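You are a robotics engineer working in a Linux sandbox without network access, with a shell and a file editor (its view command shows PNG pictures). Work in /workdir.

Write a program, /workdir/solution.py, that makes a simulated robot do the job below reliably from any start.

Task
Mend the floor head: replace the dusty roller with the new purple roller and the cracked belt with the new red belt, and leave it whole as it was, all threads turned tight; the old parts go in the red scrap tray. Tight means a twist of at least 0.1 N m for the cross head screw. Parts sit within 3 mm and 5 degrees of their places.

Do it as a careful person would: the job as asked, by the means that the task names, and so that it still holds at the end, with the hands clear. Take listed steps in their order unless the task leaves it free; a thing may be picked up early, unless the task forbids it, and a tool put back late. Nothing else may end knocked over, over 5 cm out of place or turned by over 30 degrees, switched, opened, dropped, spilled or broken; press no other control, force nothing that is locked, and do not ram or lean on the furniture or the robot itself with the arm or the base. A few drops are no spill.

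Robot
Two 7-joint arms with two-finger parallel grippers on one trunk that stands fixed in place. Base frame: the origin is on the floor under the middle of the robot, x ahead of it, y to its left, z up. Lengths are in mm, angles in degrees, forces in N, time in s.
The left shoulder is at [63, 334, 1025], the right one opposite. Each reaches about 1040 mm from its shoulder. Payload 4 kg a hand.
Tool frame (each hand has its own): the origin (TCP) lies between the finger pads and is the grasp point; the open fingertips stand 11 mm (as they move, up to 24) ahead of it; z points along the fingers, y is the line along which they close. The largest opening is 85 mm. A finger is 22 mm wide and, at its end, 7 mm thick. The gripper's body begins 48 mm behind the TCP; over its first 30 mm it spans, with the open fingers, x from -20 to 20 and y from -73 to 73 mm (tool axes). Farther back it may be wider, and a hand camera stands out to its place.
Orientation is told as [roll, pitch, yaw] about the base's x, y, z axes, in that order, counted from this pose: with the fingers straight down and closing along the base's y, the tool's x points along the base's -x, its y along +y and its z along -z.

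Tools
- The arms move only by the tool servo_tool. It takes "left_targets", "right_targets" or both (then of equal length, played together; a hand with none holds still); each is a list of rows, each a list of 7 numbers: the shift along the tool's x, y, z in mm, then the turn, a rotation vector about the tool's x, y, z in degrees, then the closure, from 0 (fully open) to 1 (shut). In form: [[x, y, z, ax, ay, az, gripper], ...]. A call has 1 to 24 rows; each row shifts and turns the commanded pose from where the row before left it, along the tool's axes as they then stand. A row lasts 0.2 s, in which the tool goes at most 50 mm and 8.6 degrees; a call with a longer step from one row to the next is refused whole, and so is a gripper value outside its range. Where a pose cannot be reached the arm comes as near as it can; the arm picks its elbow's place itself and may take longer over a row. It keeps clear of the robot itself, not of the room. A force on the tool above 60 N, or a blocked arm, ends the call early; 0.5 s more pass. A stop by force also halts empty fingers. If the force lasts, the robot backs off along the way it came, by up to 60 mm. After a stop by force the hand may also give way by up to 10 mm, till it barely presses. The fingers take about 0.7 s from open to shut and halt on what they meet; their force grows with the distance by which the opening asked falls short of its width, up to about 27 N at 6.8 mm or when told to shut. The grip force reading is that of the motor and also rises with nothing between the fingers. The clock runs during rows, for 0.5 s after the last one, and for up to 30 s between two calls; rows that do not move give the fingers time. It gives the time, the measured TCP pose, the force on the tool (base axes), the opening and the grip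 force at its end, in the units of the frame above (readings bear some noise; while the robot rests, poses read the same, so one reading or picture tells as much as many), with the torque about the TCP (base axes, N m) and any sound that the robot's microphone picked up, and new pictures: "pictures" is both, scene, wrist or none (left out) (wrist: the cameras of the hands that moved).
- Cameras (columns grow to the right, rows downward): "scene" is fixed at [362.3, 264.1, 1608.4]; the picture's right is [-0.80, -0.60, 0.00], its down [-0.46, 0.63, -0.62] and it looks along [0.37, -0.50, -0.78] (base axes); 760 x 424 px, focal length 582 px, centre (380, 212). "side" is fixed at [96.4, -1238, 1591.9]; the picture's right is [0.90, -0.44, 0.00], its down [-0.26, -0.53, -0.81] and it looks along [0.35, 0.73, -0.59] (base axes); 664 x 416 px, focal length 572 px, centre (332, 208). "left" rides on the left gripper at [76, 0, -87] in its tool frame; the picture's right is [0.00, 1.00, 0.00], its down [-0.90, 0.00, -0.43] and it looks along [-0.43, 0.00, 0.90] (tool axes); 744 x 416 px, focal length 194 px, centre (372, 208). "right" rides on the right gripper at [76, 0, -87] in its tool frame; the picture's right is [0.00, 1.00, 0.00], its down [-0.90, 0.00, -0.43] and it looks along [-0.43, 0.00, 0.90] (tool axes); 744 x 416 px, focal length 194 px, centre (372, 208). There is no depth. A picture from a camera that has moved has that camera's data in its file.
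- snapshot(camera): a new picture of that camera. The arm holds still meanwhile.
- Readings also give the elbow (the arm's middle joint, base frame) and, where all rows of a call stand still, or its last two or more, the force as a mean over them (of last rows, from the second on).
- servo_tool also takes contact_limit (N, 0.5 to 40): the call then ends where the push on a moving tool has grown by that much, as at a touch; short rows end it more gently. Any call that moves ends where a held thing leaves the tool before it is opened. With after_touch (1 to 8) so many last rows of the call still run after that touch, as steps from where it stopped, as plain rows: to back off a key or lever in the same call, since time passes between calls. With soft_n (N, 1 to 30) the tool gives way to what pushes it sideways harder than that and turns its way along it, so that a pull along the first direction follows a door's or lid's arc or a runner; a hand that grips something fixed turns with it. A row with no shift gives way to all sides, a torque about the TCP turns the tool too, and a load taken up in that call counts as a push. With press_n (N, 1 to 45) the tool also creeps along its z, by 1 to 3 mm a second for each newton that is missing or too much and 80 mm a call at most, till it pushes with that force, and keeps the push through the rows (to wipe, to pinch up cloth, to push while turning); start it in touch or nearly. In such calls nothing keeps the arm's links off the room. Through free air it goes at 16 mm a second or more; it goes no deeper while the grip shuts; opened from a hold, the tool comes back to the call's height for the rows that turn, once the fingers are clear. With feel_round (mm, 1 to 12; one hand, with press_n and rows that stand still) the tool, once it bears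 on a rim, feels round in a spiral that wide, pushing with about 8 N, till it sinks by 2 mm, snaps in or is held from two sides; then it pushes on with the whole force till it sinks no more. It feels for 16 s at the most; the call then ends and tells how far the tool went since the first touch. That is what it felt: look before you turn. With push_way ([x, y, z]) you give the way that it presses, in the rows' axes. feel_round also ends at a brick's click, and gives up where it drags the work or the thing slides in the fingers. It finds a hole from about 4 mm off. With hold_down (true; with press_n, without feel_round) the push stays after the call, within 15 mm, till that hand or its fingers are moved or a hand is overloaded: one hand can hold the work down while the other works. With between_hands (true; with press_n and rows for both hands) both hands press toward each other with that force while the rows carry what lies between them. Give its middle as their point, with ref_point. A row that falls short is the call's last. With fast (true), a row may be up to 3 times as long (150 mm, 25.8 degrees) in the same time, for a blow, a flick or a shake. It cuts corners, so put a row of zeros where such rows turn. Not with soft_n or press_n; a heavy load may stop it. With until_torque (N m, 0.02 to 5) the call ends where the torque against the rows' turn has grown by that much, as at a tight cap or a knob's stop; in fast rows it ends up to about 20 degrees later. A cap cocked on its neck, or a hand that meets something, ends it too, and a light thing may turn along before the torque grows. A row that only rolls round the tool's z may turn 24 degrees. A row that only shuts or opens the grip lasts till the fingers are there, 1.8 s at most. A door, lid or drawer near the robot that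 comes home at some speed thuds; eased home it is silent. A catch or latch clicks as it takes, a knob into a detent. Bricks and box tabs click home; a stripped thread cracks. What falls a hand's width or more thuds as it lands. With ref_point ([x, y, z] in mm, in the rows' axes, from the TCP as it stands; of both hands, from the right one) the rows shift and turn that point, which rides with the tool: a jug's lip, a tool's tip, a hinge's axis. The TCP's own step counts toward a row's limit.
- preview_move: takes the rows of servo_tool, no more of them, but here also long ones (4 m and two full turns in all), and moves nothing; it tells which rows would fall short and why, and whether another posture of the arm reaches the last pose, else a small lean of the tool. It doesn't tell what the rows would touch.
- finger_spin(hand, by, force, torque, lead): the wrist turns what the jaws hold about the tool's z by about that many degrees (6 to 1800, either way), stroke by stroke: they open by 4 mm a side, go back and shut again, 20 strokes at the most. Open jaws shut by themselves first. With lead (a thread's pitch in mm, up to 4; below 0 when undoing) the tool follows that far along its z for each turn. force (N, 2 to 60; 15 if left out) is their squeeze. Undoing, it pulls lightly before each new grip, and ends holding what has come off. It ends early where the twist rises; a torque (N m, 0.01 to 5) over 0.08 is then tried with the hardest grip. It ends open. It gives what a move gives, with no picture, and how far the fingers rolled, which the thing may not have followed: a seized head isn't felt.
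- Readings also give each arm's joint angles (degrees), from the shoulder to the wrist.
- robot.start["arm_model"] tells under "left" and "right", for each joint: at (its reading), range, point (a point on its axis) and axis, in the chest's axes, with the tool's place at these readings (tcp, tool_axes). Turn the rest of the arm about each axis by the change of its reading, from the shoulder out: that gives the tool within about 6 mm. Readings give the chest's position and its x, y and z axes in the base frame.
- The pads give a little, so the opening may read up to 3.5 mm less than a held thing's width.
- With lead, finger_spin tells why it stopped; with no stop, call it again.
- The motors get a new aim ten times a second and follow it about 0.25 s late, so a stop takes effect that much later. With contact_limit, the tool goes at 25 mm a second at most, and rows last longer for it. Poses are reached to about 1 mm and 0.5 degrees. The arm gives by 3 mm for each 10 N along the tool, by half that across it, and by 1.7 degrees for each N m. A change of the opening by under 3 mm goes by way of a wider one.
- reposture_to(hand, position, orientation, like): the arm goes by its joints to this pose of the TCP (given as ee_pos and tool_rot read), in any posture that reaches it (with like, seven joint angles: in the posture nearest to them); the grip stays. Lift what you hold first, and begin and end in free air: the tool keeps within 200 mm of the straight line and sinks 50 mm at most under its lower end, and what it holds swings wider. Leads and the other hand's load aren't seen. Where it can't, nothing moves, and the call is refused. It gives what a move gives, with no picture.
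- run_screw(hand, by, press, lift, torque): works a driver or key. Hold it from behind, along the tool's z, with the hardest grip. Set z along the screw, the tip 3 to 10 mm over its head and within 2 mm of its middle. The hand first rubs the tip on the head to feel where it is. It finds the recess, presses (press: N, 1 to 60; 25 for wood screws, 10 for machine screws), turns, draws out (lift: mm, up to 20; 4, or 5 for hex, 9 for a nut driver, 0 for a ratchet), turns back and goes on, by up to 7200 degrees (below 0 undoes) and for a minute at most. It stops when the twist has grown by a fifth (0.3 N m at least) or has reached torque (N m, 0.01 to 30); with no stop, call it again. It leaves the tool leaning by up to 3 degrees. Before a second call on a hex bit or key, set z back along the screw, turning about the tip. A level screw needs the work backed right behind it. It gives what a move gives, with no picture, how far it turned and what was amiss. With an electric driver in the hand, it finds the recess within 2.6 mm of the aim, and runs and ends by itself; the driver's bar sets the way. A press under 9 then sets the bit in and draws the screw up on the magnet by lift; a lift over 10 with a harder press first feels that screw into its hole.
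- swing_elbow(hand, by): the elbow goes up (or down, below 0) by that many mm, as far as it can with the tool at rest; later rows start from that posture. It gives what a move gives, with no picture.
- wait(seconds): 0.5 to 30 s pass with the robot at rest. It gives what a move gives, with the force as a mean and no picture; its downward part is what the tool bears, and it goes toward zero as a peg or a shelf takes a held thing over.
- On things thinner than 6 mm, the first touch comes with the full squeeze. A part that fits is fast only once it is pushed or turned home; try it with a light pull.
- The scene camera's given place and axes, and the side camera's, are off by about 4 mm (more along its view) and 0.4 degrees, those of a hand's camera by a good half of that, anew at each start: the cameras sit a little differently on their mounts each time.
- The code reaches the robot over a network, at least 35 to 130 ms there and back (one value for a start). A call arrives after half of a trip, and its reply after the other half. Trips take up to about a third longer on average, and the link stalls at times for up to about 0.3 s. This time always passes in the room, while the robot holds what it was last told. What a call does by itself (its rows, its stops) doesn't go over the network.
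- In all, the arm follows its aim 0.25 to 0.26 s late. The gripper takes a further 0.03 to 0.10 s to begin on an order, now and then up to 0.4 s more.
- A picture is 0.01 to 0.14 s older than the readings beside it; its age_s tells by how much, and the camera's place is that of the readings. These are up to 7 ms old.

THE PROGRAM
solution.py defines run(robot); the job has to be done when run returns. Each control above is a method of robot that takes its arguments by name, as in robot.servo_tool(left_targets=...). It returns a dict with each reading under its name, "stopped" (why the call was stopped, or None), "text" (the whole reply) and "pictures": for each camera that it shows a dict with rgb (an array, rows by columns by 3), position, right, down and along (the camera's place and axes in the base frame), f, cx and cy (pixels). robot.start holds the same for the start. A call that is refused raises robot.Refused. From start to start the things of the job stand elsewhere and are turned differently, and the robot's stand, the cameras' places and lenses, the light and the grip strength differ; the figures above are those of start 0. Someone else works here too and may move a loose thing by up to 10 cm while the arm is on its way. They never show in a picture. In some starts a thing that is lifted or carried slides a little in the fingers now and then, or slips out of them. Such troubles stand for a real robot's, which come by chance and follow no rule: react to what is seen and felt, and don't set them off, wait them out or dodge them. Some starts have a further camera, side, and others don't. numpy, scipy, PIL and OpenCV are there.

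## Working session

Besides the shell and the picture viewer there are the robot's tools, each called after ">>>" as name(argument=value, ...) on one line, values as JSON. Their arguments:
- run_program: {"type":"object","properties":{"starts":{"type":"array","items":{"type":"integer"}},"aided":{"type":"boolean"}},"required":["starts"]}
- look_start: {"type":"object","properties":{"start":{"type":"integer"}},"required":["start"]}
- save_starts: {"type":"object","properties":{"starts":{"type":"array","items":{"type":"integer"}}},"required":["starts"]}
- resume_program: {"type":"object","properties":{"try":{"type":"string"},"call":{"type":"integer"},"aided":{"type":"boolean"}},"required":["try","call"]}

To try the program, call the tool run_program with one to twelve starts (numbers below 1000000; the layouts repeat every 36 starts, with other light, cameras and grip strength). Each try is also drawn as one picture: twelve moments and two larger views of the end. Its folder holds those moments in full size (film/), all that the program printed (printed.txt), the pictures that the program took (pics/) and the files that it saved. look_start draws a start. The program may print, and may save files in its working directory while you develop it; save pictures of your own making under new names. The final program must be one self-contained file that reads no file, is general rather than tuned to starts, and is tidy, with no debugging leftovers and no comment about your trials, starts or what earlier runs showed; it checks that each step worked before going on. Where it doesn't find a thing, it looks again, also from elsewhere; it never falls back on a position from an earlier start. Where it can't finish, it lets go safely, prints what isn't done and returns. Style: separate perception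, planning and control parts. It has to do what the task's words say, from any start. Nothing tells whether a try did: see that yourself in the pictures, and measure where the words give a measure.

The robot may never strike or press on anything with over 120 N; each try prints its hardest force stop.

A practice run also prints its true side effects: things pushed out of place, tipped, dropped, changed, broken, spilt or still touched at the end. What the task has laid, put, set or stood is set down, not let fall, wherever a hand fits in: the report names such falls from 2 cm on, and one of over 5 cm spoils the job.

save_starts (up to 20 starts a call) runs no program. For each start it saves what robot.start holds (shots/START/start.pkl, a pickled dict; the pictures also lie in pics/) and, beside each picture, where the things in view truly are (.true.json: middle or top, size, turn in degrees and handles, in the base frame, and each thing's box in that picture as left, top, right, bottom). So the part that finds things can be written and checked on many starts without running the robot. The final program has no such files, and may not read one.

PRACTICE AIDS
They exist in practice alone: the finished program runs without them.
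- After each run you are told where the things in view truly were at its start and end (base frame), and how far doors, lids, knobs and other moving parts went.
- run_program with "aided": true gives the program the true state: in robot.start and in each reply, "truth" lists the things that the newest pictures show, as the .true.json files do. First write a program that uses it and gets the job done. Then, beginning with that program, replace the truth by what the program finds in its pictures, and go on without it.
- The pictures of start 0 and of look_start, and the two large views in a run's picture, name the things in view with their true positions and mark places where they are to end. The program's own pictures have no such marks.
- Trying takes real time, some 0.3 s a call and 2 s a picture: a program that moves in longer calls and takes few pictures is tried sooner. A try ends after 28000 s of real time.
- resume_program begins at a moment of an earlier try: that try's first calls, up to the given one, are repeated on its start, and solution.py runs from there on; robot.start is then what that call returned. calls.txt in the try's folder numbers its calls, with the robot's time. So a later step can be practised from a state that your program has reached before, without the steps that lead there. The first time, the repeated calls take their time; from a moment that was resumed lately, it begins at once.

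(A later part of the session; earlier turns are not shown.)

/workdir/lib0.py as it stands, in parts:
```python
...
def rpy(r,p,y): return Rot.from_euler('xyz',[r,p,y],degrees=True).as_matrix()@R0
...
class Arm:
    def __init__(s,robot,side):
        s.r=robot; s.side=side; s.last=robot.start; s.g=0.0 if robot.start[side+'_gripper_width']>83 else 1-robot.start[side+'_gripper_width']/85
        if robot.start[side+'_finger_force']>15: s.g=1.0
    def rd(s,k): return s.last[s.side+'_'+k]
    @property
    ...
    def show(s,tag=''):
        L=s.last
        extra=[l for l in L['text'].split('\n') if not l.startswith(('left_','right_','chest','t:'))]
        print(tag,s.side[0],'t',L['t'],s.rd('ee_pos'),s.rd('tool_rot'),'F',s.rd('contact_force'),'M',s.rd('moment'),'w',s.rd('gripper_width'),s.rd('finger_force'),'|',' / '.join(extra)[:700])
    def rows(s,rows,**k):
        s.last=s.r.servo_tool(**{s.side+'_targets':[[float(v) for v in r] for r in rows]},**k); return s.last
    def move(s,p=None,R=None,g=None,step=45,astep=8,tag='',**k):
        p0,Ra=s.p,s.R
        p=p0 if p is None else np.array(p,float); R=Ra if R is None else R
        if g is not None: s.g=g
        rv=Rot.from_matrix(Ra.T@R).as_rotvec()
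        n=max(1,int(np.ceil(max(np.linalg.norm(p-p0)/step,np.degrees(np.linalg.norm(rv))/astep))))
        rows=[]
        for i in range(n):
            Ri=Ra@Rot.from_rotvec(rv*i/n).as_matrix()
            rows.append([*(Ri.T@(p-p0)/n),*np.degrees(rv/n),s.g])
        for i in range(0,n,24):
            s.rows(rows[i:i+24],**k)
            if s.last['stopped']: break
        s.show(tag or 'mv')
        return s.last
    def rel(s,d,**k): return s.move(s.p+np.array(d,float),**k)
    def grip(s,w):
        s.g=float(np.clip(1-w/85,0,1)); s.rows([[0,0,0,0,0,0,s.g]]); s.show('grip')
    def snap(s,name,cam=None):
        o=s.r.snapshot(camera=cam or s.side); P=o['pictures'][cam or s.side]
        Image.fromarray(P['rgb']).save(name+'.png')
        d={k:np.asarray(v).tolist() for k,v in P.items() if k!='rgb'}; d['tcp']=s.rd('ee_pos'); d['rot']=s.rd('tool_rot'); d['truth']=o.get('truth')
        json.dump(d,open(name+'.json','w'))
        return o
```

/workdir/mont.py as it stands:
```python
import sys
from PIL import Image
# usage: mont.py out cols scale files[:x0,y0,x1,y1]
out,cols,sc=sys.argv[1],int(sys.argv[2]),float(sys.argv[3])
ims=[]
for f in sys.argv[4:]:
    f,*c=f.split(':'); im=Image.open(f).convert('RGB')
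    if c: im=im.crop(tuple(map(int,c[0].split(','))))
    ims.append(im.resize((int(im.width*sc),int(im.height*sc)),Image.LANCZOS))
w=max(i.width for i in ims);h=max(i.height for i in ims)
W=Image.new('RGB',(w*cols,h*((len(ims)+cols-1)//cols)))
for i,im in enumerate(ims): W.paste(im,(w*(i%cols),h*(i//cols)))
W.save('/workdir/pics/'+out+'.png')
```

View /workdir/pics/a.png

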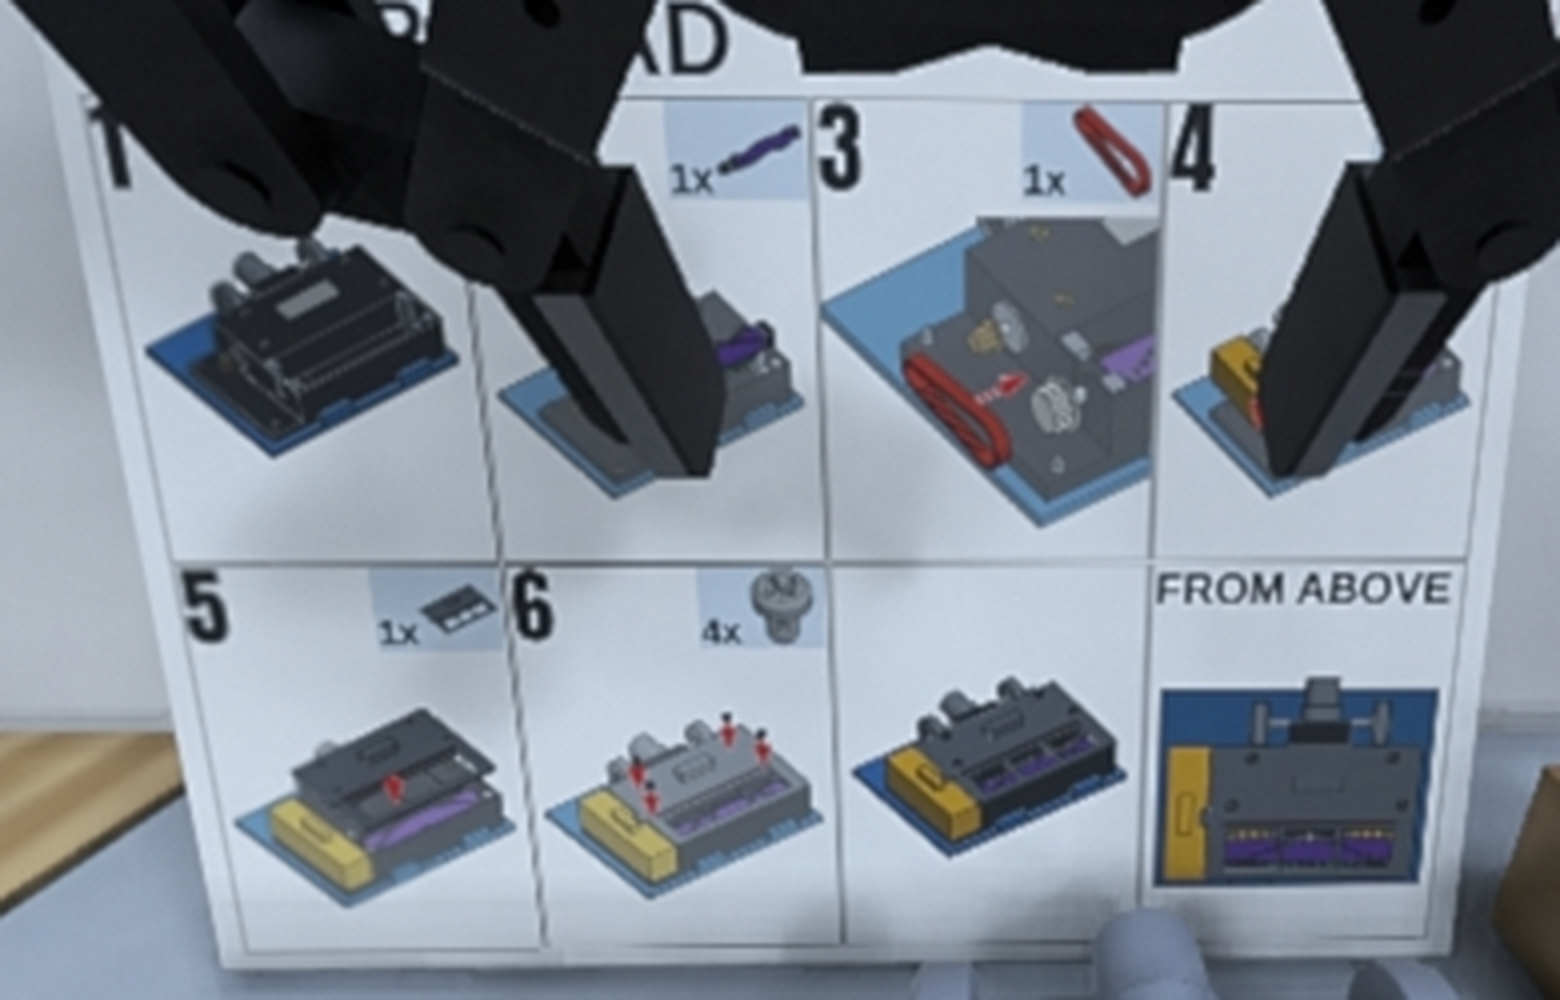

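```bash
cd /workdir; python3 - <<'E'
s=open('lib0.py').read()
s=s.replace("        for i in range(0,n,24):","        if settle: rows+=[[0,0,0,0,0,0,s.g]]*settle; n=len(rows)\n        for i in range(0,n,24):").replace("tag='',**k):\n        p0","tag='',settle=2,**k):\n        p0")
s=s.replace("('left_','right_','chest','t:')","('left_','right_','chest','t:','right joints allow','left joints allow')")
s+='''
def tr(o,*names):
    for t in o.get('truth') or []:
        if any(n in t['name'] for n in names): print('   T',{k:v for k,v in t.items() if k not in('box','size','moves','shut_open')})
'''
open('lib0.py','w').write(s)
E
cat > x.py <<'E'
def run(robot):
    A=Arm(robot,'right'); B=Arm(robot,'left')
    A.move([700,-460,990],rpy(0,0,0))
    d=A.R.T@(np.array([829,-460,915])-A.p)
    print(robot.preview_move(right_targets=[[*map(float,d),0,0,0,0]])['text'])
    R=rpy(0,-22,0)
    A.move([800,-460,985],R); A.snap('a0')
    A.move([829,-460,915],R); A.snap('a1')
    A.grip(0); A.snap('a2')
    A.move([829,-460,995],R,step=15); tr(A.snap('a3'),'driver','bar')
    A.move([693,-354,1000],R,step=25); tr(A.snap('a4'),'driver','bar')
    A.move([693,-354,983],R,step=25); tr(A.snap('a5'),'driver','bar','head screw')
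    B.last=A.last
    B.move([560,-120,900],rpy(0,-30,-50)); print(B.last['text'][-200:])
    B.move([620,-260,880],rpy(0,-40,-50)); tr(B.snap('b0'),'driver','bar')
    A.snap('s1','scene');A.snap('s2','side')
E
cat lib0.py x.py > solution.py
```

```text
(no output)
```

>>> run_program(starts=[26], aided=true)

```text
start 26: the program ran to its end; ended at 19 s after 19 calls; force stops 0; side effects: fh driver power is still touched; picture: runs/004_start26/film.png
truly, at the start (base frame, mm): purple roller middle [552.0, -248.0, 743.0], turned -90.0 degrees; red belt middle [584.0, -435.0, 741.0], turned -90.0 degrees; yellow belt cover middle [685.0, -146.0, 767.0], turned -90.0 degrees; grey sole plate middle [685.0, -263.0, 786.0], turned -90.0 degrees; dusty roller middle [647.0, -253.0, 760.0], turned -90.0 degrees; scrap top [658.0, -570.0, 724.0], turned -90.0 degrees; electric cross screwdriver middle [829.0, -460.0, 879.0], turned -90.0 degrees; red scrap tray middle [658.0, -570.0, 732.0], turned -90.0 degrees; yellow bristle strip middle [610.0, -725.0, 785.0], turned -90.0 degrees
truly, at the end (base frame, mm): purple roller middle [552.0, -248.0, 743.0], turned -90.0 degrees; red belt middle [584.0, -435.0, 741.0], turned -90.0 degrees; yellow belt cover middle [685.0, -146.0, 767.0], turned -90.0 degrees; grey sole plate middle [685.0, -263.0, 786.0], turned -90.0 degrees; cross head screw middle [693.0, -188.0, 781.0], turned -90.0 degrees; cross head screw middle [693.0, -354.0, 781.0], turned -90.0 degrees; cross head screw middle [741.0, -205.0, 781.0], turned -90.0 degrees; cross head screw middle [741.0, -340.0, 781.0], turned -90.0 degrees; dusty roller middle [647.0, -253.0, 760.0], turned -90.0 degrees; scrap top [658.0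, -570.0, 724.0], turned -90.0 degrees; electric cross screwdriver middle [692.0, -354.0, 949.0], turned -90.0 degrees; way bar (green end pushed in: it drives in; red: o middle [697.0, -354.0, 898.0], slid to -5.0 (shut -5.0, open 5.0); electric cross screwdriver shaft middle [693.0, -354.0, 845.0], turned to -0.0 degrees (shut 0.0, open 360.0); leaflet middle [897.0, -170.0, 868.0], turned -89.0 degrees; red scrap tray middle [658.0, -570.0, 732.0], turned -90.0 degrees; green bristle strip middle [710.0, -725.0, 785.0], turned -90.0 degrees
truly, parts that move: way bar (green end pushed in: it drives in; red: o slides from -5 (shut) to 5 (open) mm: -5 at the start, -5 to -5 on the way, -5 at the end; electric cross screwdriver shaft turns from 0 (shut) to 360 (open) degrees: 0 at the start, 0 to 0 on the way, -0 at the end
': [0.01, 0.0, 1.0], 'pivot': [827.0, -460.0, 809.0], 'now': -0.0}
mv r t 12.4 [693.6, -354.3, 999.9] [-0.4, -22.1, 0.0] F [0.3, 0.7, -3.2] M [0.02, -0.02, -0.04] w 47.3 19.6 | 
   T {'name': 'electric cross screwdriver', 'centre': [693.0, -355.0, 966.0], 'yaw': -90.0, 'tilt': 0, 'foot_top_z': [899.0, 1034.0]}
   T {'name': 'way bar (green end pushed in: it drives in; red: o', 'centre': [698.0, -355.0, 916.0], 'axis': [-1.0, 0.01, 0.0], 'now': -5.0}
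   T {'name': 'electric cross screwdriver shaft', 'centre': [693.0, -355.0, 862.0], 'axis': [0.0, 0.01, 1.0], 'pivot': [693.0, -356.0, 813.0], 'now': -0.0}
mv r t 13.7 [693.1, -353.7, 982.5] [0.1, -22.3, -0.2] F [-0.4, -0.1, -3.8] M [0.01, -0.02, 0.0] w 47.3 19.2 | 
   T {'name': 'cross head screw', 'centre': [693.0, -188.0, 781.0], 'yaw': -90.0, 'tilt': 0, 'foot_top_z': [775.0, 788.0]}
   T {'name': 'cross head screw', 'centre': [693.0, -354.0, 781.0], 'yaw': -90.0, 'tilt': 0, 'foot_top_z': [775.0, 788.0]}
   T {'name': 'cross head screw', 'centre': [741.0, -205.0, 781.0], 'yaw': -90.0, 'tilt': 0, 'foot_top_z': [775.0, 788.0]}
   T {'name': 'cross head screw', 'centre': [741.0, -340.0, 781.0], 'yaw': -90.0, 'tilt': 0, 'foot_top_z': [775.0, 788.0]}
   T {'name': 'electric cross screwdriver', 'centre': [692.0, -354.0, 949.0], 'yaw': -90.0, 'tilt': 0, 'foot_top_z': [882.0, 1016.0]}
   T {'name': 'way bar (green end pushed in: it drives in; red: o', 'centre': [697.0, -354.0, 898.0], 'axis': [-1.0, 0.01, 0.0], 'now': -5.0}
   T {'name': 'electric cross screwdriver shaft', 'centre': [693.0, -353.0, 845.0], 'axis': [0.0, 0.0, 1.0], 'pivot': [693.0, -353.0, 796.0], 'now': -0.0}
mv l t 16.4 [558.0, -119.9, 900.8] [0.0, -30.2, -49.9] F [0.2, -0.1, -0.3] M [0.02, -0.02, 0.02] w 85.2 0.1 | 
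_elbow: [300.3, -233.5, 1355.5]
left joints allow a turn about the tool's z of: [30.0, -360.0]
chest position: [0.1, 0.0, 1024.8]
chest axes: [[1.0, 0.0, -0.0001], [0.0, 1.0, 0.0], [0.0001, 0.0, 1.0]]
mv l t 18.2 [620.6, -260.6, 878.2] [-0.1, -39.7, -50.0] F [-0.7, -0.4, -0.6] M [0.01, 0.01, -0.02] w 85.2 0.0 | 
   T {'name': 'electric cross screwdriver', 'centre': [692.0, -354.0, 949.0], 'yaw': -90.0, 'tilt': 0, 'foot_top_z': [882.0, 1016.0]}
   T {'name': 'way bar (green end pushed in: it drives in; red: o', 'centre': [697.0, -354.0, 898.0], 'axis': [-1.0, 0.01, 0.0], 'now': -5.0}
   T {'name': 'electric cross screwdriver shaft', 'centre': [693.0, -354.0, 845.0], 'axis': [0.0, 0.0, 1.0], 'pivot': [693.0, -354.0, 796.0], 'now': -0.0}
```

```bash
cd /workdir; cd $(ls -d runs/* | tail -1); cat printed.txt; tail -3 calls.txt; python3 ../../mont.py m 2 1.1 a1.png a3.png a5.png b0.png s1.png s2.png
```

```text
mv r t 2.2 [697.8, -456.9, 990.0] [0.0, 0.0, 0.1] F [0.3, 0.5, -0.7] M [-0.02, -0.02, 0.03] w 85.5 0.0 | 
right hand would fall short: row 1 (row 1: joint 4 at its end (1 is at the shoulder); short by 103.0 mm and 0.0 degrees; no clear posture reaches the last pose from here; it does with the tool turned by [0.0, -30.0, 0.0] degrees about the base axes)
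mv r t 3.8 [800.5, -461.9, 986.0] [-0.2, -21.9, -0.1] F [-0.3, -0.4, 0.1] M [-0.01, 0.01, 0.0] w 85.5 0.1 | 
mv r t 5.3 [831.0, -460.6, 912.3] [0.2, -22.2, 0.3] F [0.2, -0.4, 0.0] M [-0.02, 0.03, 0.01] w 85.5 0.0 | 
grip r t 7.6 [830.9, -460.7, 912.5] [0.1, -22.2, 0.3] F [0.1, -0.5, -0.4] M [-0.01, 0.01, -0.03] w 47.3 19.5 | 
mv r t 9.9 [829.5, -461.0, 995.9] [0.3, -21.6, -0.3] F [0.1, 0.5, -3.2] M [0.02, 0.0, 0.04] w 47.3 19.6 | 
   T {'name': 'electric cross screwdriver', 'centre': [828.0, -461.0, 962.0], 'yaw': -90.0, 'tilt': 1, 'foot_top_z': [895.0, 1030.0]}
   T {'name': 'way bar (green end pushed in: it drives in; red: o', 'centre': [833.0, -460.0, 912.0], 'axis': [-1.0, 0.01, 0.01], 'now': -5.0}
   T {'name': 'electric cross screwdriver shaft', 'centre': [827.0, -460.0, 859.0], 'axis': [0.01, 0.0, 1.0], 'pivot': [827.0, -460.0, 809.0], 'now': -0.0}
mv r t 12.4 [693.6, -354.3, 999.9] [-0.4, -22.1, 0.0] F [0.3, 0.7, -3.2] M [0.02, -0.02, -0.04] w 47.3 19.6 | 
   T {'name': 'electric cross screwdriver', 'centre': [693.0, -355.0, 966.0], 'yaw': -90.0, 'tilt': 0, 'foot_top_z': [899.0, 1034.0]}
   T {'name': 'way bar (green end pushed in: it drives in; red: o', 'centre': [698.0, -355.0, 916.0], 'axis': [-1.0, 0.01, 0.0], 'now': -5.0}
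   T {'name': 'electric cross screwdriver shaft', 'centre': [693.0, -355.0, 862.0], 'axis': [0.0, 0.01, 1.0], 'pivot': [693.0, -356.0, 813.0], 'now': -0.0}
mv r t 13.7 [693.1, -353.7, 982.5] [0.1, -22.3, -0.2] F [-0.4, -0.1, -3.8] M [0.01, -0.02, 0.0] w 47.3 19.2 | 
   T {'name': 'cross head screw', 'centre': [693.0, -188.0, 781.0], 'yaw': -90.0, 'tilt': 0, 'foot_top_z': [775.0, 788.0]}
   T {'name': 'cross head screw', 'centre': [693.0, -354.0, 781.0], 'yaw': -90.0, 'tilt': 0, 'foot_top_z': [775.0, 788.0]}
   T {'name': 'cross head screw', 'centre': [741.0, -205.0, 781.0], 'yaw': -90.0, 'tilt': 0, 'foot_top_z': [775.0, 788.0]}
   T {'name': 'cross head screw', 'centre': [741.0, -340.0, 781.0], 'yaw': -90.0, 'tilt': 0, 'foot_top_z': [775.0, 788.0]}
   T {'name': 'electric cross screwdriver', 'centre': [692.0, -354.0, 949.0], 'yaw': -90.0, 'tilt': 0, 'foot_top_z': [882.0, 1016.0]}
   T {'name': 'way bar (green end pushed in: it drives in; red: o', 'centre': [697.0, -354.0, 898.0], 'axis': [-1.0, 0.01, 0.0], 'now': -5.0}
   T {'name': 'electric cross screwdriver shaft', 'centre': [693.0, -353.0, 845.0], 'axis': [0.0, 0.0, 1.0], 'pivot': [693.0, -353.0, 796.0], 'now': -0.0}
mv l t 16.4 [558.0, -119.9, 900.8] [0.0, -30.2, -49.9] F [0.2, -0.1, -0.3] M [0.02, -0.02, 0.02] w 85.2 0.1 | 
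_elbow: [300.3, -233.5, 1355.5]
left joints allow a turn about the tool's z of: [30.0, -360.0]
chest position: [0.1, 0.0, 1024.8]
chest axes: [[1.0, 0.0, -0.0001], [0.0, 1.0, 0.0], [0.0001, 0.0, 1.0]]
mv l t 18.2 [620.6, -260.6, 878.2] [-0.1, -39.7, -50.0] F [-0.7, -0.4, -0.6] M [0.01, 0.01, -0.02] w 85.2 0.0 | 
   T {'name': 'electric cross screwdriver', 'centre': [692.0, -354.0, 949.0], 'yaw': -90.0, 'tilt': 0, 'foot_top_z': [882.0, 1016.0]}
   T {'name': 'way bar (green end pushed in: it drives in; red: o', 'centre': [697.0, -354.0, 898.0], 'axis': [-1.0, 0.01, 0.0], 'now': -5.0}
   T {'name': 'electric cross screwdriver shaft', 'centre': [693.0, -354.0, 845.0], 'axis': [0.0, 0.0, 1.0], 'pivot': [693.0, -354.0, 796.0], 'now': -0.0}
17 18.2 s snapshot
18 18.4 s snapshot
19 18.5 s snapshot
```

View /workdir/pics/m.png

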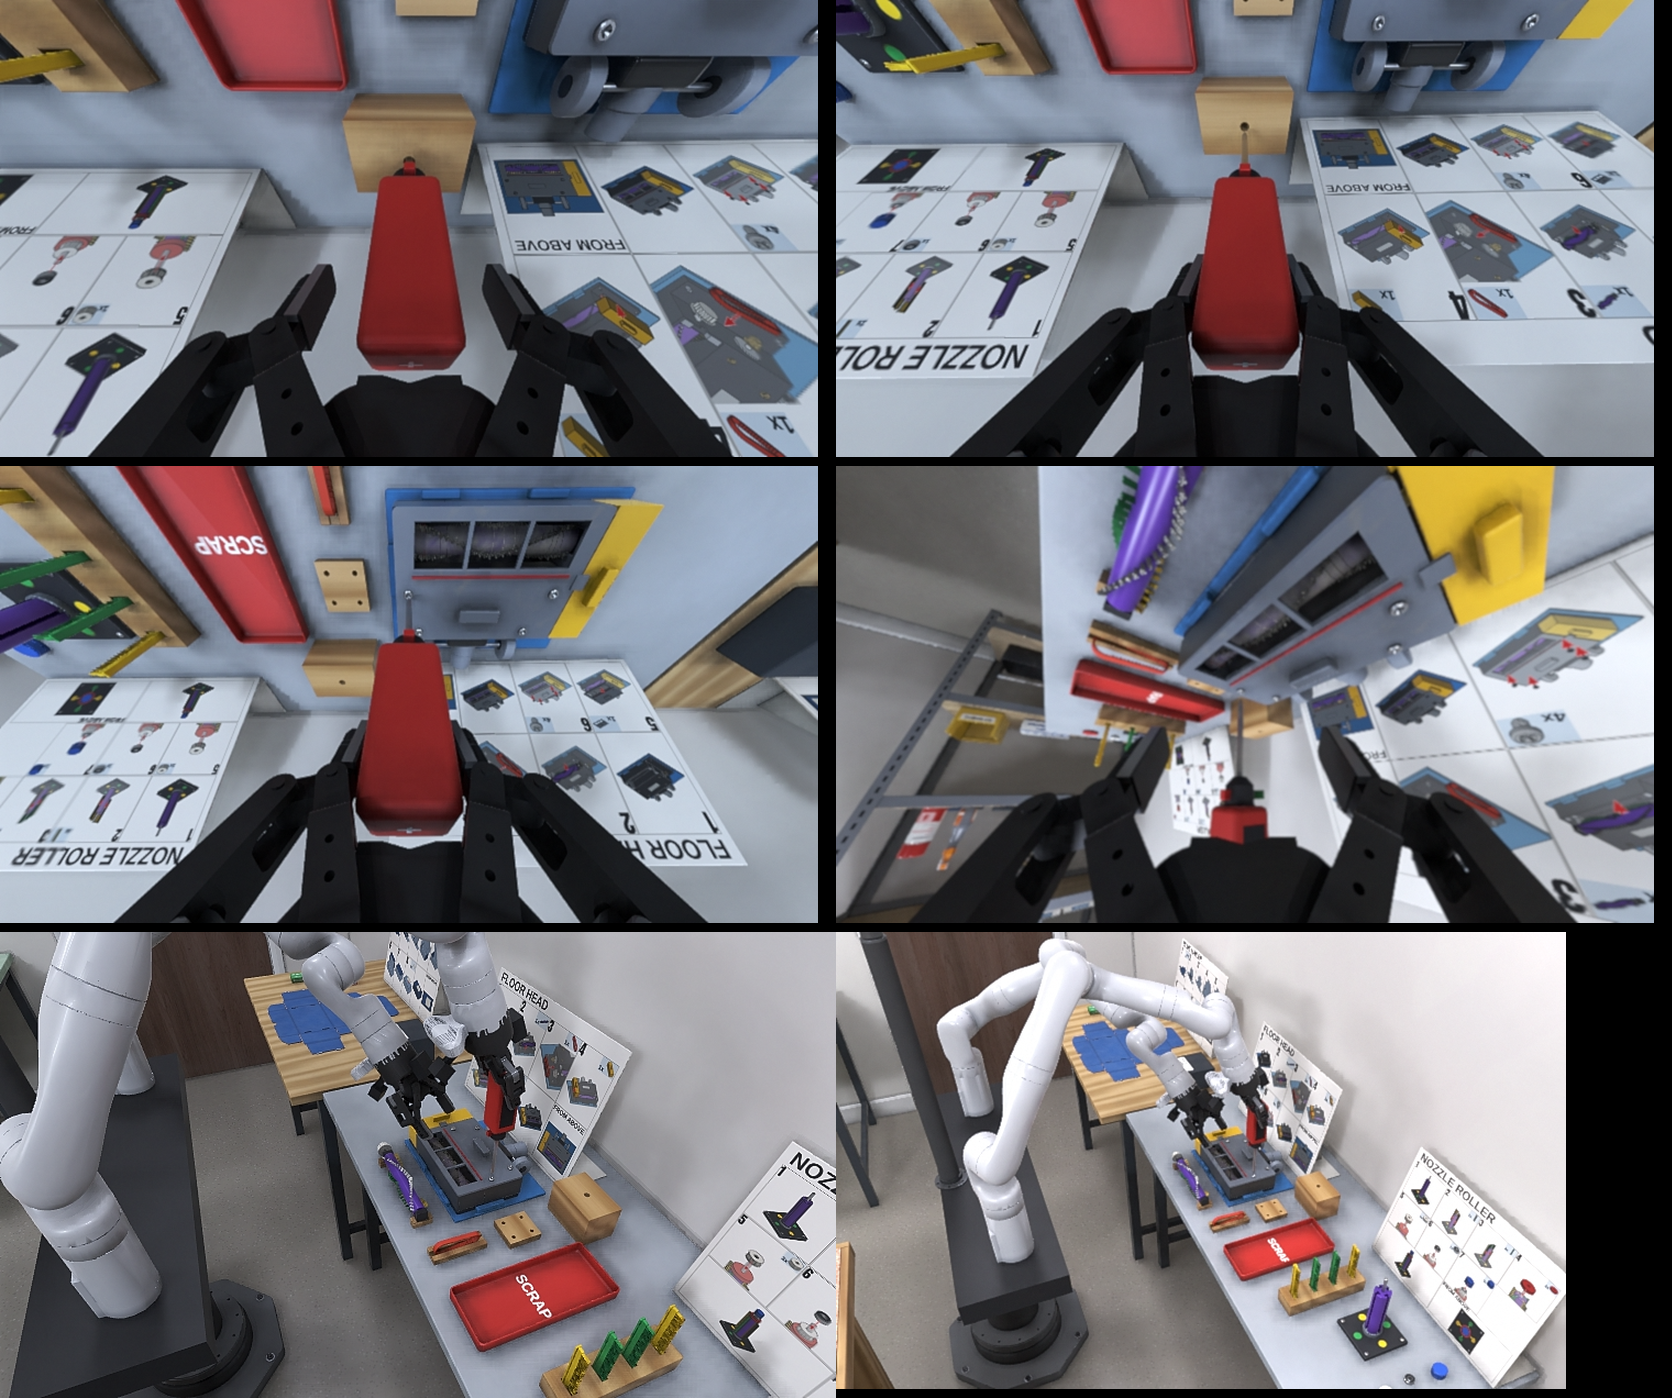

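```bash
cd /workdir; python3 - <<'E'
s=open('lib0.py').read()
i=s.index('def tr(')
s=s[:i]+'''def tr(o,*names):
    out=[]
    for t in o.get('truth') or []:
        if any(n in t['name'] for n in names): out.append(t['name'][-9:]+' '+' '.join(str(t[k]).replace('.0,',',').replace('.0]',']') for k in ('centre','yaw','tilt','pivot','axis','now') if k in t and not(k=='centre' and 'pivot' in t)))
    print('   T','; '.join(out))
'''
open('lib0.py','w').write(s)
E
cat > x.py <<'E'
def run(robot):
    A=Arm(robot,'right'); B=Arm(robot,'left')
    A.last=robot.run_screw(hand='right',by=-3600,press=10,lift=15); A.show('rs')
    tr(A.snap('a5'),'driver','head screw'); B.snap('b0')
E
cat lib0.py x.py > solution.py
```

```text
(no output)
```

>>> resume_program(try="004_start26", call=16, aided=true)

```text
start 26: the program ran to its end; ended at 46 s after 3 calls; force stops 0; side effects: fh driver power is still touched; picture: runs/005_start26/film.png
truly, at the start (base frame, mm): purple roller middle [552.0, -248.0, 743.0], turned -90.0 degrees; red belt middle [584.0, -435.0, 741.0], turned -90.0 degrees; yellow belt cover middle [685.0, -146.0, 767.0], turned -90.0 degrees; grey sole plate middle [685.0, -263.0, 786.0], turned -90.0 degrees; dusty roller middle [647.0, -253.0, 760.0], turned -90.0 degrees; scrap top [658.0, -570.0, 724.0], turned -90.0 degrees; electric cross screwdriver middle [829.0, -460.0, 879.0], turned -90.0 degrees; red scrap tray middle [658.0, -570.0, 732.0], turned -90.0 degrees; yellow bristle strip middle [610.0, -725.0, 785.0], turned -90.0 degrees
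truly, at the end (base frame, mm): purple roller middle [552.0, -248.0, 743.0], turned -90.0 degrees; red belt middle [584.0, -435.0, 741.0], turned -90.0 degrees; yellow belt cover middle [685.0, -146.0, 767.0], turned -90.0 degrees; grey sole plate middle [685.0, -263.0, 786.0], turned -90.0 degrees; cross head screw middle [693.0, -188.0, 781.0], turned -90.0 degrees; cross head screw middle [693.0, -354.0, 781.0], turned -90.0 degrees; cross head screw middle [741.0, -205.0, 781.0], turned -90.0 degrees; cross head screw middle [741.0, -340.0, 781.0], turned -90.0 degrees; dusty roller middle [647.0, -253.0, 760.0], turned -90.0 degrees; scrap top [658.0, -570.0, 724.0], turned -90.0 degrees; electric cross screwdriver middle [680.0, -355.0, 935.0], turned -90.0 degrees; way bar (green end pushed in: it drives in; red: o middle [695.0, -354.0, 887.0], slid to -5.0 (shut -5.0, open 5.0); electric cross screwdriver shaft middle [701.0, -352.0, 833.0], turned to 500.0 degrees (shut 0.0, open 360.0); leaflet middle [897.0, -170.0, 868.0], turned -89.0 degrees; red scrap tray middle [658.0, -570.0, 732.0], turned -90.0 degrees; green bristle strip middle [660.0, -725.0, 785.0], turned -90.0 degrees
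truly, parts that move: way bar (green end pushed in: it drives in; red: o slides from -5 (shut) to 5 (open) mm: -5 at the start, -5 to -5 on the way, -5 at the end; electric cross screwdriver shaft turns from 0 (shut) to 360 (open) degrees: 500 at the start, 500 to 500 on the way, 500 at the end
rs r t 45.5 [674.1, -356.2, 968.1] [1.8, -32.5, -0.8] F [-0.2, 0.7, -4.0] M [-0.03, 0.03, -0.01] w 46.7 18.4 | turned: 0.0 / stopped: the bit has left its recess
   T ead screw [693, -188, 781] -90.0 0; ead screw [693, -354, 781] -90.0 0; ead screw [741, -205, 781] -90.0 0; ead screw [741, -340, 781] -90.0 0; rewdriver [680, -355, 935] -90.0 11; ver shaft [710, -350, 785] [-0.19, -0.03, 0.98] 500.0
```

```bash
cd /workdir; cat > x.py <<'E'
def run(robot):
    A=Arm(robot,'right'); B=Arm(robot,'left')
    d=A.R.T@np.array([0,0,-1.])
    A.rows([[*d*2,0,0,0,1]]*8,contact_limit=2,pictures='wrist'); A.show('touch'); tr(A.last,'driver')
    for i in range(5):
        A.rows([[*d*1,0,0,0,1],[0,0,0,0,0,0,1],[0,0,0,0,0,0,1]],pictures='wrist'); A.show('down'); tr(A.last,'shaft')
        if A.rd('contact_force')[2]>7: break
    for i in range(5):
        A.rows([[0,0,0,0,0,0,1]]*5,press_n=10,push_way=list(map(float,d)),pictures='wrist'); A.show('press'); tr(A.last,'shaft')
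    tr(A.last,'head screw')
    A.rows([[*d*-4,0,0,0,1]]*6,pictures='wrist'); A.show('up')
    tr(A.snap('a5'),'driver','head screw'); B.snap('b0')
E
cat lib0.py x.py > solution.py
```

```text
(no output)
```

>>> resume_program(try="004_start26", call=16, aided=true)

```text
start 26: the program ran to its end; ended at 36 s after 14 calls; force stops 0; side effects: fh driver power is still touched; picture: runs/006_start26/film.png
truly, at the start (base frame, mm): purple roller middle [552.0, -248.0, 743.0], turned -90.0 degrees; red belt middle [584.0, -435.0, 741.0], turned -90.0 degrees; yellow belt cover middle [685.0, -146.0, 767.0], turned -90.0 degrees; grey sole plate middle [685.0, -263.0, 786.0], turned -90.0 degrees; dusty roller middle [647.0, -253.0, 760.0], turned -90.0 degrees; scrap top [658.0, -570.0, 724.0], turned -90.0 degrees; electric cross screwdriver middle [829.0, -460.0, 879.0], turned -90.0 degrees; red scrap tray middle [658.0, -570.0, 732.0], turned -90.0 degrees; yellow bristle strip middle [610.0, -725.0, 785.0], turned -90.0 degrees
truly, at the end (base frame, mm): purple roller middle [552.0, -248.0, 743.0], turned -90.0 degrees; red belt middle [584.0, -435.0, 741.0], turned -90.0 degrees; yellow belt cover middle [685.0, -146.0, 767.0], turned -90.0 degrees; grey sole plate middle [685.0, -263.0, 786.0], turned -90.0 degrees; cross head screw middle [693.0, -188.0, 781.0], turned -90.0 degrees; cross head screw middle [693.0, -354.0, 786.0], turned 84.0 degrees; cross head screw middle [741.0, -205.0, 781.0], turned -90.0 degrees; cross head screw middle [741.0, -340.0, 781.0], turned -90.0 degrees; dusty roller middle [647.0, -253.0, 760.0], turned -90.0 degrees; scrap top [658.0, -570.0, 724.0], turned -90.0 degrees;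 electric cross screwdriver middle [692.0, -353.0, 961.0], turned -90.0 degrees; way bar (green end pushed in: it drives in; red: o middle [697.0, -353.0, 910.0], slid to -5.0 (shut -5.0, open 5.0); electric cross screwdriver shaft middle [693.0, -353.0, 857.0], turned to 3774.0 degrees (shut 0.0, open 360.0); leaflet middle [897.0, -170.0, 868.0], turned -89.0 degrees; red scrap tray middle [658.0, -570.0, 732.0], turned -90.0 degrees; green bristle strip middle [710.0, -725.0, 785.0], turned -90.0 degrees
truly, parts that move: way bar (green end pushed in: it drives in; red: o slides from -5 (shut) to 5 (open) mm: -5 at the start, -5 to -5 on the way, -5 at the end; electric cross screwdriver shaft turns from 0 (shut) to 360 (open) degrees: -0 at the start, -0 to 3774 on the way, 3774 at the end
2 [692.8, -353.8, 971.6] [0.0, -22.4, -0.1] F [1.1, -0.1, -1.6] M [-0.07, -0.07, -0.03] w 47.4 19.1 | stopped in row 7 (right hand): the force on the tool changed by as much as was asked; the commanded pose now lies on the row's line, as far along as the tool got
   T rewdriver [692, -354, 938] -90.0 0; ver shaft [693, -354, 785] [0, 0, 1] -0.0
down r t 21.4 [692.7, -353.3, 971.6] [-0.2, -22.4, -0.1] F [-0.2, -1.9, -0.9] M [-0.15, -0.11, -0.01] w 46.8 19.6 | 
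   T ver shaft [693, -354, 785] [-0.01, 0, 1] -0.0
down r t 22.6 [692.3, -353.6, 971.6] [-0.1, -22.5, -0.1] F [0.1, -0.2, 1.6] M [-0.09, -0.11, 0.0] w 46.8 18.9 | 
   T ver shaft [693, -354, 785] [-0.01, 0, 1] -0.0
down r t 23.7 [692.3, -353.5, 971.7] [-0.1, -22.7, -0.2] F [0.6, 0.1, 3.7] M [-0.11, -0.1, 0.02] w 46.8 19.6 | 
   T ver shaft [693, -354, 785] [-0.01, 0, 1] 56.3
down r t 24.9 [692.3, -353.5, 972.2] [-0.1, -22.6, -0.2] F [0.5, -0.8, 4.9] M [-0.15, -0.1, 0.0] w 46.8 19.2 | 
   T ver shaft [693, -354, 786] [-0.01, 0, 1] 233.7
down r t 26.0 [692.1, -353.5, 973.2] [-0.1, -22.7, -0.2] F [0.4, -1.9, 9.2] M [-0.08, 0.02, -0.06] w 46.8 19.6 | 
   T ver shaft [693, -354, 787] [-0.01, 0, 1] 644.2
press r t 27.6 [692.1, -353.5, 975.0] [0.0, -22.7, -0.2] F [0.6, -0.6, 7.5] M [-0.09, 0.02, -0.02] w 46.8 19.3 | 
   T ver shaft [693, -354, 789] [-0.01, 0, 1] 1333.4
press r t 29.1 [692.6, -353.5, 976.0] [0.0, -22.6, -0.2] F [-0.9, -0.3, 5.6] M [-0.05, -0.01, -0.03] w 46.8 19.9 | 
   T ver shaft [693, -354, 789] [-0.01, 0, 1] 1953.8
press r t 30.7 [692.1, -353.3, 976.0] [0.0, -22.7, -0.2] F [0.3, -1.7, 7.9] M [-0.12, -0.06, -0.03] w 46.8 20.1 | 
   T ver shaft [693, -354, 789] [-0.01, 0, 1] 2512.0
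press r t 32.3 [692.1, -353.3, 976.0] [0.0, -22.7, -0.2] F [0.6, -0.4, 5.6] M [-0.09, -0.05, -0.01] w 46.8 19.4 | 
   T ver shaft [693, -354, 789] [-0.01, 0, 1] 3085.4
press r t 33.8 [692.0, -353.3, 976.2] [0.0, -22.7, -0.2] F [0.6, -1.0, 5.8] M [-0.07, -0.11, -0.06] w 46.8 19.4 | 
   T ver shaft [693, -354, 789] [-0.01, 0, 1] 3632.1
   T ead screw [693, -188, 781] -90.0 0; ead screw [693, -354, 786] -64.0 0; ead screw [741, -205, 781] -90.0 0; ead screw [741, -340, 781] -90.0 0
up r t 35.6 [692.9, -353.5, 994.6] [0.1, -22.3, -0.2] F [0.5, 0.4, -3.5] M [-0.01, -0.04, -0.01] w 46.8 19.5 | 
   T ead screw [693, -188, 781] -90.0 0; ead screw [693, -354, 786] 84.0 0; ead screw [741, -205, 781] -90.0 0; ead screw [741, -340, 781] -90.0 0; rewdriver [692, -353, 961] -90.0 0; ver shaft [693, -353, 808] [0, 0, 1] 3774.0
```

```bash
cd /workdir; cat runs/006_start26/calls.txt | tail -4; cat > x.py <<'E'
def run(robot):
    A=Arm(robot,'right'); B=Arm(robot,'left')
    d=A.R.T@np.array([0,0,-1.])
    A.rows([[*d*2,0,0,0,1]]*12,contact_limit=3,pictures='wrist'); A.show('touch'); tr(A.last,'shaft')
    for i in range(5):
        A.rows([[*d*-.5,0,0,0,1]]*4,pictures='wrist'); A.show('up'); tr(A.last,'shaft','head screw')
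    A.rows([[*d*-2,0,0,0,1]]*6,pictures='wrist'); A.show('up')
    tr(A.snap('a5'),'driver','head screw'); B.snap('b0')
E
cat lib0.py x.py > solution.py
```

```text
27 33.8 s servo_tool
28 35.6 s servo_tool
29 35.6 s snapshot
30 35.8 s snapshot
```

>>> resume_program(try="006_start26", call=28, aided=true)

```text
start 26: the program ran to its end; ended at 47 s after 9 calls; force stops 0; side effects: fh driver power is still touched; picture: runs/007_start26/film.png
truly, at the start (base frame, mm): purple roller middle [552.0, -248.0, 743.0], turned -90.0 degrees; red belt middle [584.0, -435.0, 741.0], turned -90.0 degrees; yellow belt cover middle [685.0, -146.0, 767.0], turned -90.0 degrees; grey sole plate middle [685.0, -263.0, 786.0], turned -90.0 degrees; dusty roller middle [647.0, -253.0, 760.0], turned -90.0 degrees; scrap top [658.0, -570.0, 724.0], turned -90.0 degrees; electric cross screwdriver middle [829.0, -460.0, 879.0], turned -90.0 degrees; red scrap tray middle [658.0, -570.0, 732.0], turned -90.0 degrees; yellow bristle strip middle [610.0, -725.0, 785.0], turned -90.0 degrees
truly, at the end (base frame, mm): purple roller middle [552.0, -248.0, 743.0], turned -90.0 degrees; red belt middle [584.0, -435.0, 741.0], turned -90.0 degrees; yellow belt cover middle [685.0, -146.0, 767.0], turned -90.0 degrees; grey sole plate middle [685.0, -263.0, 786.0], turned -90.0 degrees; cross head screw middle [693.0, -188.0, 781.0], turned -90.0 degrees; cross head screw middle [693.0, -354.0, 786.0], turned 89.0 degrees; cross head screw middle [741.0, -205.0, 781.0], turned -90.0 degrees; cross head screw middle [741.0, -340.0, 781.0], turned -90.0 degrees; dusty roller middle [647.0, -253.0, 760.0], turned -90.0 degrees; scrap top [658.0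, -570.0, 724.0], turned -90.0 degrees; electric cross screwdriver middle [692.0, -353.0, 966.0], turned -90.0 degrees; way bar (green end pushed in: it drives in; red: o middle [697.0, -353.0, 915.0], slid to -5.0 (shut -5.0, open 5.0); electric cross screwdriver shaft middle [692.0, -353.0, 862.0], turned to 3774.0 degrees (shut 0.0, open 360.0); leaflet middle [897.0, -170.0, 868.0], turned -89.0 degrees; red scrap tray middle [658.0, -570.0, 732.0], turned -90.0 degrees; green bristle strip middle [710.0, -725.0, 785.0], turned -90.0 degrees
truly, parts that move: way bar (green end pushed in: it drives in; red: o slides from -5 (shut) to 5 (open) mm: -5 at the start, -5 to -5 on the way, -5 at the end; electric cross screwdriver shaft turns from 0 (shut) to 360 (open) degrees: -0 at the start, -0 to 3774 on the way, 3774 at the end
touch r t 38.4 [692.0, -354.0, 976.1] [0.0, -22.4, -0.2] F [0.7, 0.0, -1.6] M [-0.04, -0.05, -0.03] w 46.7 19.0 | stopped in row 11 (right hand): the force on the tool changed by as much as was asked; the commanded pose now lies on the row's line, as far along as the tool got
   T ver shaft [692, -354, 789] [-0.01, 0, 1] 3774.0
up r t 39.8 [692.3, -353.2, 977.6] [-0.1, -22.3, 0.4] F [0.5, -0.4, -3.5] M [-0.1, -0.21, -0.02] w 46.7 19.9 | 
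   T ead screw [693, -188, 781] -90.0 0; ead screw [693, -354, 787] 84.0 1; ead screw [741, -205, 781] -90.0 0; ead screw [741, -340, 781] -90.0 0; ver shaft [692, -354, 791] [0, 0, 1] 3774.0
up r t 41.1 [691.5, -352.6, 979.1] [0.2, -22.0, 0.3] F [0.0, 0.4, -2.4] M [0.01, 0.0, 0.0] w 46.7 19.2 | 
   T ead screw [693, -188, 781] -90.0 0; ead screw [693, -354, 786] 89.0 0; ead screw [741, -205, 781] -90.0 0; ver shaft [690, -352, 792] [0, 0, 1] 3774.0
up r t 42.5 [691.6, -354.0, 981.8] [0.1, -22.0, 0.3] F [-0.2, -0.4, -3.8] M [0.01, -0.03, -0.01] w 46.7 19.2 | 
   T ead screw [693, -188, 781] -90.0 0; ead screw [693, -354, 786] 89.0 0; ead screw [741, -205, 781] -90.0 0; ead screw [741, -340, 781] -90.0 0; ver shaft [691, -354, 795] [0, 0, 1] 3774.0
up r t 43.8 [692.3, -353.4, 984.8] [0.1, -22.1, 0.3] F [0.4, 0.6, -3.3] M [-0.02, -0.01, -0.02] w 46.7 19.5 | 
   T ead screw [693, -188, 781] -90.0 0; ead screw [693, -354, 786] 89.0 0; ead screw [741, -205, 781] -90.0 0; ead screw [741, -340, 781] -90.0 0; ver shaft [691, -354, 798] [0, 0, 1] 3774.0
up r t 45.2 [692.1, -352.1, 987.3] [0.1, -22.1, 0.3] F [-1.0, 0.1, -2.5] M [0.01, 0.0, 0.03] w 46.7 19.5 | 
   T ead screw [693, -188, 781] -90.0 0; ead screw [693, -354, 786] 89.0 0; ead screw [741, -205, 781] -90.0 0; ead screw [741, -340, 781] -90.0 0; ver shaft [692, -352, 801] [0, 0, 1] 3774.0
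up r t 46.9 [692.7, -353.3, 999.3] [0.1, -22.1, 0.3] F [0.5, -0.4, -3.3] M [-0.02, 0.01, 0.0] w 46.7 19.0 | 
   T ead screw [693, -188, 781] -90.0 0; ead screw [693, -354, 786] 89.0 0; ead screw [741, -205, 781] -90.0 0; ead screw [741, -340, 781] -90.0 0; rewdriver [692, -353, 966] -90.0 0; ver shaft [692, -353, 813] [0, 0, 1] 3774.0
```

```bash
cd /workdir; python3 - <<'E'
s=open('lib0.py').read()
s=s.replace("        if robot.start[side+'_finger_force']>15: s.g=1.0\n","        if robot.start[side+'_finger_force']>12: s.g=1.0\n        s.cp=s.p; s.cR=s.R\n")
s=s.replace("p0,Ra=s.p,s.R","p0,Ra=s.cp,s.cR")
s=s.replace("        s.show(tag or 'mv')","""        if s.last['stopped']:
            u=p-p0; L=np.linalg.norm(u)
            s.cp=p0+u*((s.p-p0)@u)/L**2 if L>0 and 'line' in s.last['text'] else s.p; s.cR=R if np.linalg.norm(rv)<.01 else s.R
        else: s.cp,s.cR=p,R
        if tag or s.last['stopped'] or 'reach' in s.last['text'] or 'sound' in s.last['text'] or 'heard' in s.last['text']: s.show(tag or 'mv')""")
s=s.replace("s.move(s.p+np","s.move(s.cp+np")
s=s.replace("' / '.join(extra)[:700])","' / '.join(extra).replace(\"the force on the tool changed by as much as was asked; the commanded pose now lies on the row's line, as far along as the tool got\",'touch')[:700])")
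open('lib0.py','w').write(s)
E
cat > x.py <<'E'
def run(robot):
    A=Arm(robot,'right'); B=Arm(robot,'left')
    A.move([560,-330,900],rpy(0,0,0))
    B.move([560,-215,985],rpy(0,-64,-90),tag='l')
    A.last=B.last; A.show()
    def sn(n):
        B.snap(n); json.dump([A.rd('ee_pos'),A.rd('tool_rot'),A.rd('gripper_width')],open(n+'_r.json','w'))
    sn('h0'); A.move(R=rpy(0,0,90)); A.move(R=rpy(0,0,270)); sn('h5'); A.move(R=rpy(0,0,180));A.move(R=rpy(0,0,90)); sn('h1'); A.snap('f85')
    A.grip(45); sn('h2'); A.snap('f45'); A.grip(20); sn('h3'); A.snap('f20'); A.grip(0); sn('h4'); A.snap('f0')
E
sed -i 's/A.move(R=rpy(0,0,90)); A.move(R=rpy(0,0,270)); sn(.h5.); A.move(R=rpy(0,0,180));//' x.py
cat lib0.py x.py > solution.py
cat > rect.py <<'E'
import numpy as np, cv2, json
from PIL import Image
def load(n):
    d=json.load(open(n+'.json')); d['rgb']=np.array(Image.open(n+'.png').convert('RGB')); return d
def proj(d,P):
    Q=np.asarray(P,float)-np.array(d['position']); z=Q@np.array(d['along'])
    return np.stack([d['cx']+d['f']*(Q@np.array(d['right']))/z,d['cy']+d['f']*(Q@np.array(d['down']))/z],-1)
def rect(d,o,u,v,ur,vr,sc=4,grid=10,lab=20):
    U,V=np.meshgrid(np.arange(ur[0],ur[1],1/sc),np.arange(vr[0],vr[1],1/sc))
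    P=np.array(o,float)+U[...,None]*np.array(u,float)+V[...,None]*np.array(v,float)
    px=(proj(d,P)-.5).astype(np.float32)
    im=cv2.remap(d['rgb'],px[...,0],px[...,1],cv2.INTER_CUBIC)
    if grid:
        ov=im.copy()
        for a in range(int(np.ceil(ur[0]/grid))*grid,int(ur[1]),grid):
            x=int((a-ur[0])*sc); cv2.line(ov,(x,0),(x,im.shape[0]),(0,255,0),1)
        for a in range(int(np.ceil(vr[0]/grid))*grid,int(vr[1]),grid):
            x=int((a-vr[0])*sc); cv2.line(ov,(0,x),(im.shape[1],x),(0,255,0),1)
        im=cv2.addWeighted(im,.75,ov,.25,0)
        for a in range(int(np.ceil(ur[0]/lab))*lab,int(ur[1]),lab): cv2.putText(im,str(a),(int((a-ur[0])*sc)+1,12),0,.4,(255,255,0),1)
        for a in range(int(np.ceil(vr[0]/lab))*lab,int(vr[1]),lab): cv2.putText(im,str(a),(1,int((a-vr[0])*sc)-1),0,.4,(255,255,0),1)
    return im
def gam(d,g=.5):
    d=dict(d); d['rgb']=(255*(d['rgb']/255.)**g).astype(np.uint8); return d
def save(ims,cols,name='m'):
    w=max(i.shape[1] for i in ims);h=max(i.shape[0] for i in ims)
    W=Image.new('RGB',(w*cols,h*((len(ims)+cols-1)//cols)))
    for i,im in enumerate(ims): W.paste(Image.fromarray(im),(w*(i%cols),h*(i//cols)))
    W.save('/workdir/pics/'+name+'.png')
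E
```

```text
(no output)
```

>>> run_program(starts=[26], aided=true)

```text
start 26: the program ran to its end; ended at 14 s after 15 calls; force stops 0; side effects: none; picture: runs/008_start26/film.png
truly, at the start (base frame, mm): purple roller middle [552.0, -248.0, 743.0], turned -90.0 degrees; red belt middle [584.0, -435.0, 741.0], turned -90.0 degrees; yellow belt cover middle [685.0, -146.0, 767.0], turned -90.0 degrees; grey sole plate middle [685.0, -263.0, 786.0], turned -90.0 degrees; dusty roller middle [647.0, -253.0, 760.0], turned -90.0 degrees; scrap top [658.0, -570.0, 724.0], turned -90.0 degrees; electric cross screwdriver middle [829.0, -460.0, 879.0], turned -90.0 degrees; red scrap tray middle [658.0, -570.0, 732.0], turned -90.0 degrees; yellow bristle strip middle [610.0, -725.0, 785.0], turned -90.0 degrees
truly, at the end (base frame, mm): purple roller middle [552.0, -248.0, 743.0], turned -90.0 degrees; red belt middle [584.0, -435.0, 741.0], turned -90.0 degrees; yellow belt cover middle [685.0, -146.0, 767.0], turned -90.0 degrees; grey sole plate middle [685.0, -263.0, 786.0], turned -90.0 degrees; cross head screw middle [693.0, -188.0, 781.0], turned -90.0 degrees; cross head screw middle [693.0, -354.0, 781.0], turned -90.0 degrees; cross head screw middle [741.0, -205.0, 781.0], turned -90.0 degrees; cross head screw middle [741.0, -340.0, 781.0], turned -90.0 degrees; dusty roller middle [647.0, -253.0, 760.0], turned -90.0 degrees; scrap top [658.0, -570.0, 724.0], turned -90.0 degrees; electric cross screwdriver middle [829.0, -460.0, 879.0], turned -90.0 degrees; way bar (green end pushed in: it drives in; red: o middle [834.0, -460.0, 828.0], slid to -5.0 (shut -5.0, open 5.0); red scrap tray middle [658.0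, -570.0, 732.0], turned -90.0 degrees; electric cross screwdriver shaft middle [828.0, -460.0, 775.0], turned to 0.0 degrees (shut 0.0, open 360.0); leaflet middle [897.0, -170.0, 868.0], turned -89.0 degrees; yellow bristle strip middle [610.0, -725.0, 785.0], turned -90.0 degrees
truly, parts that move: way bar (green end pushed in: it drives in; red: o slides from -5 (shut) to 5 (open) mm: -5 at the start, -5 to -5 on the way, -5 at the end; electric cross screwdriver shaft turns from 0 (shut) to 360 (open) degrees: 0 at the start, 0 to 0 on the way, 0 at the end
l l t 6.0 [539.9, -186.5, 989.7] [-9.2, -57.9, -73.4] F [-0.9, -0.1, 0.6] M [0.03, 0.0, 0.03] w 85.2 0.1 | left hand out of reach, approached as far as the arm can: row 13 (row 13: joint 7 at its end (1 is at the shoulder); short by 12.0 mm and 4.0 degrees)
 r t 6.0 [557.5, -329.4, 900.2] [0.0, -0.1, 0.0] F [-0.3, -0.4, 0.0] M [0.01, -0.02, 0.0] w 85.5 0.0 | left hand out of reach, approached as far as the arm can: row 13 (row 13: joint 7 at its end (1 is at the shoulder); short by 12.0 mm and 4.0 degrees)
grip r t 11.4 [560.0, -329.9, 899.8] [0.3, 0.1, 90.1] F [0.1, -0.5, -0.4] M [-0.01, 0.01, -0.02] w 45.3 0.1 | 
grip r t 12.9 [560.0, -329.9, 899.8] [0.3, 0.1, 90.1] F [-0.2, -0.4, -0.6] M [-0.01, 0.0, 0.0] w 20.0 0.1 | 
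grip r t 14.3 [560.0, -329.9, 899.8] [0.3, 0.1, 90.1] F [-0.1, 0.7, 1.0] M [-0.01, -0.01, 0.02] w 0.2 16.6 |
```

```bash
cd /workdir; python3 - <<'E'
from rect import *; from lib0 import rpy
import glob
D=sorted(glob.glob('runs/*'))[-1]+'/'
ims=[]
for n in ['h0','h1','h2','h4']:
    d=gam(load(D+n),.6); p,r,w=json.load(open(D+n+'_r.json')); R=rpy(*r)
    ims.append(rect(d,p,R[:,0] if n=='h0' else R[:,1],R[:,2],(-120,130),(-260,40),sc=2.4))
save(ims,2)
E
```

```text
(no output)
```

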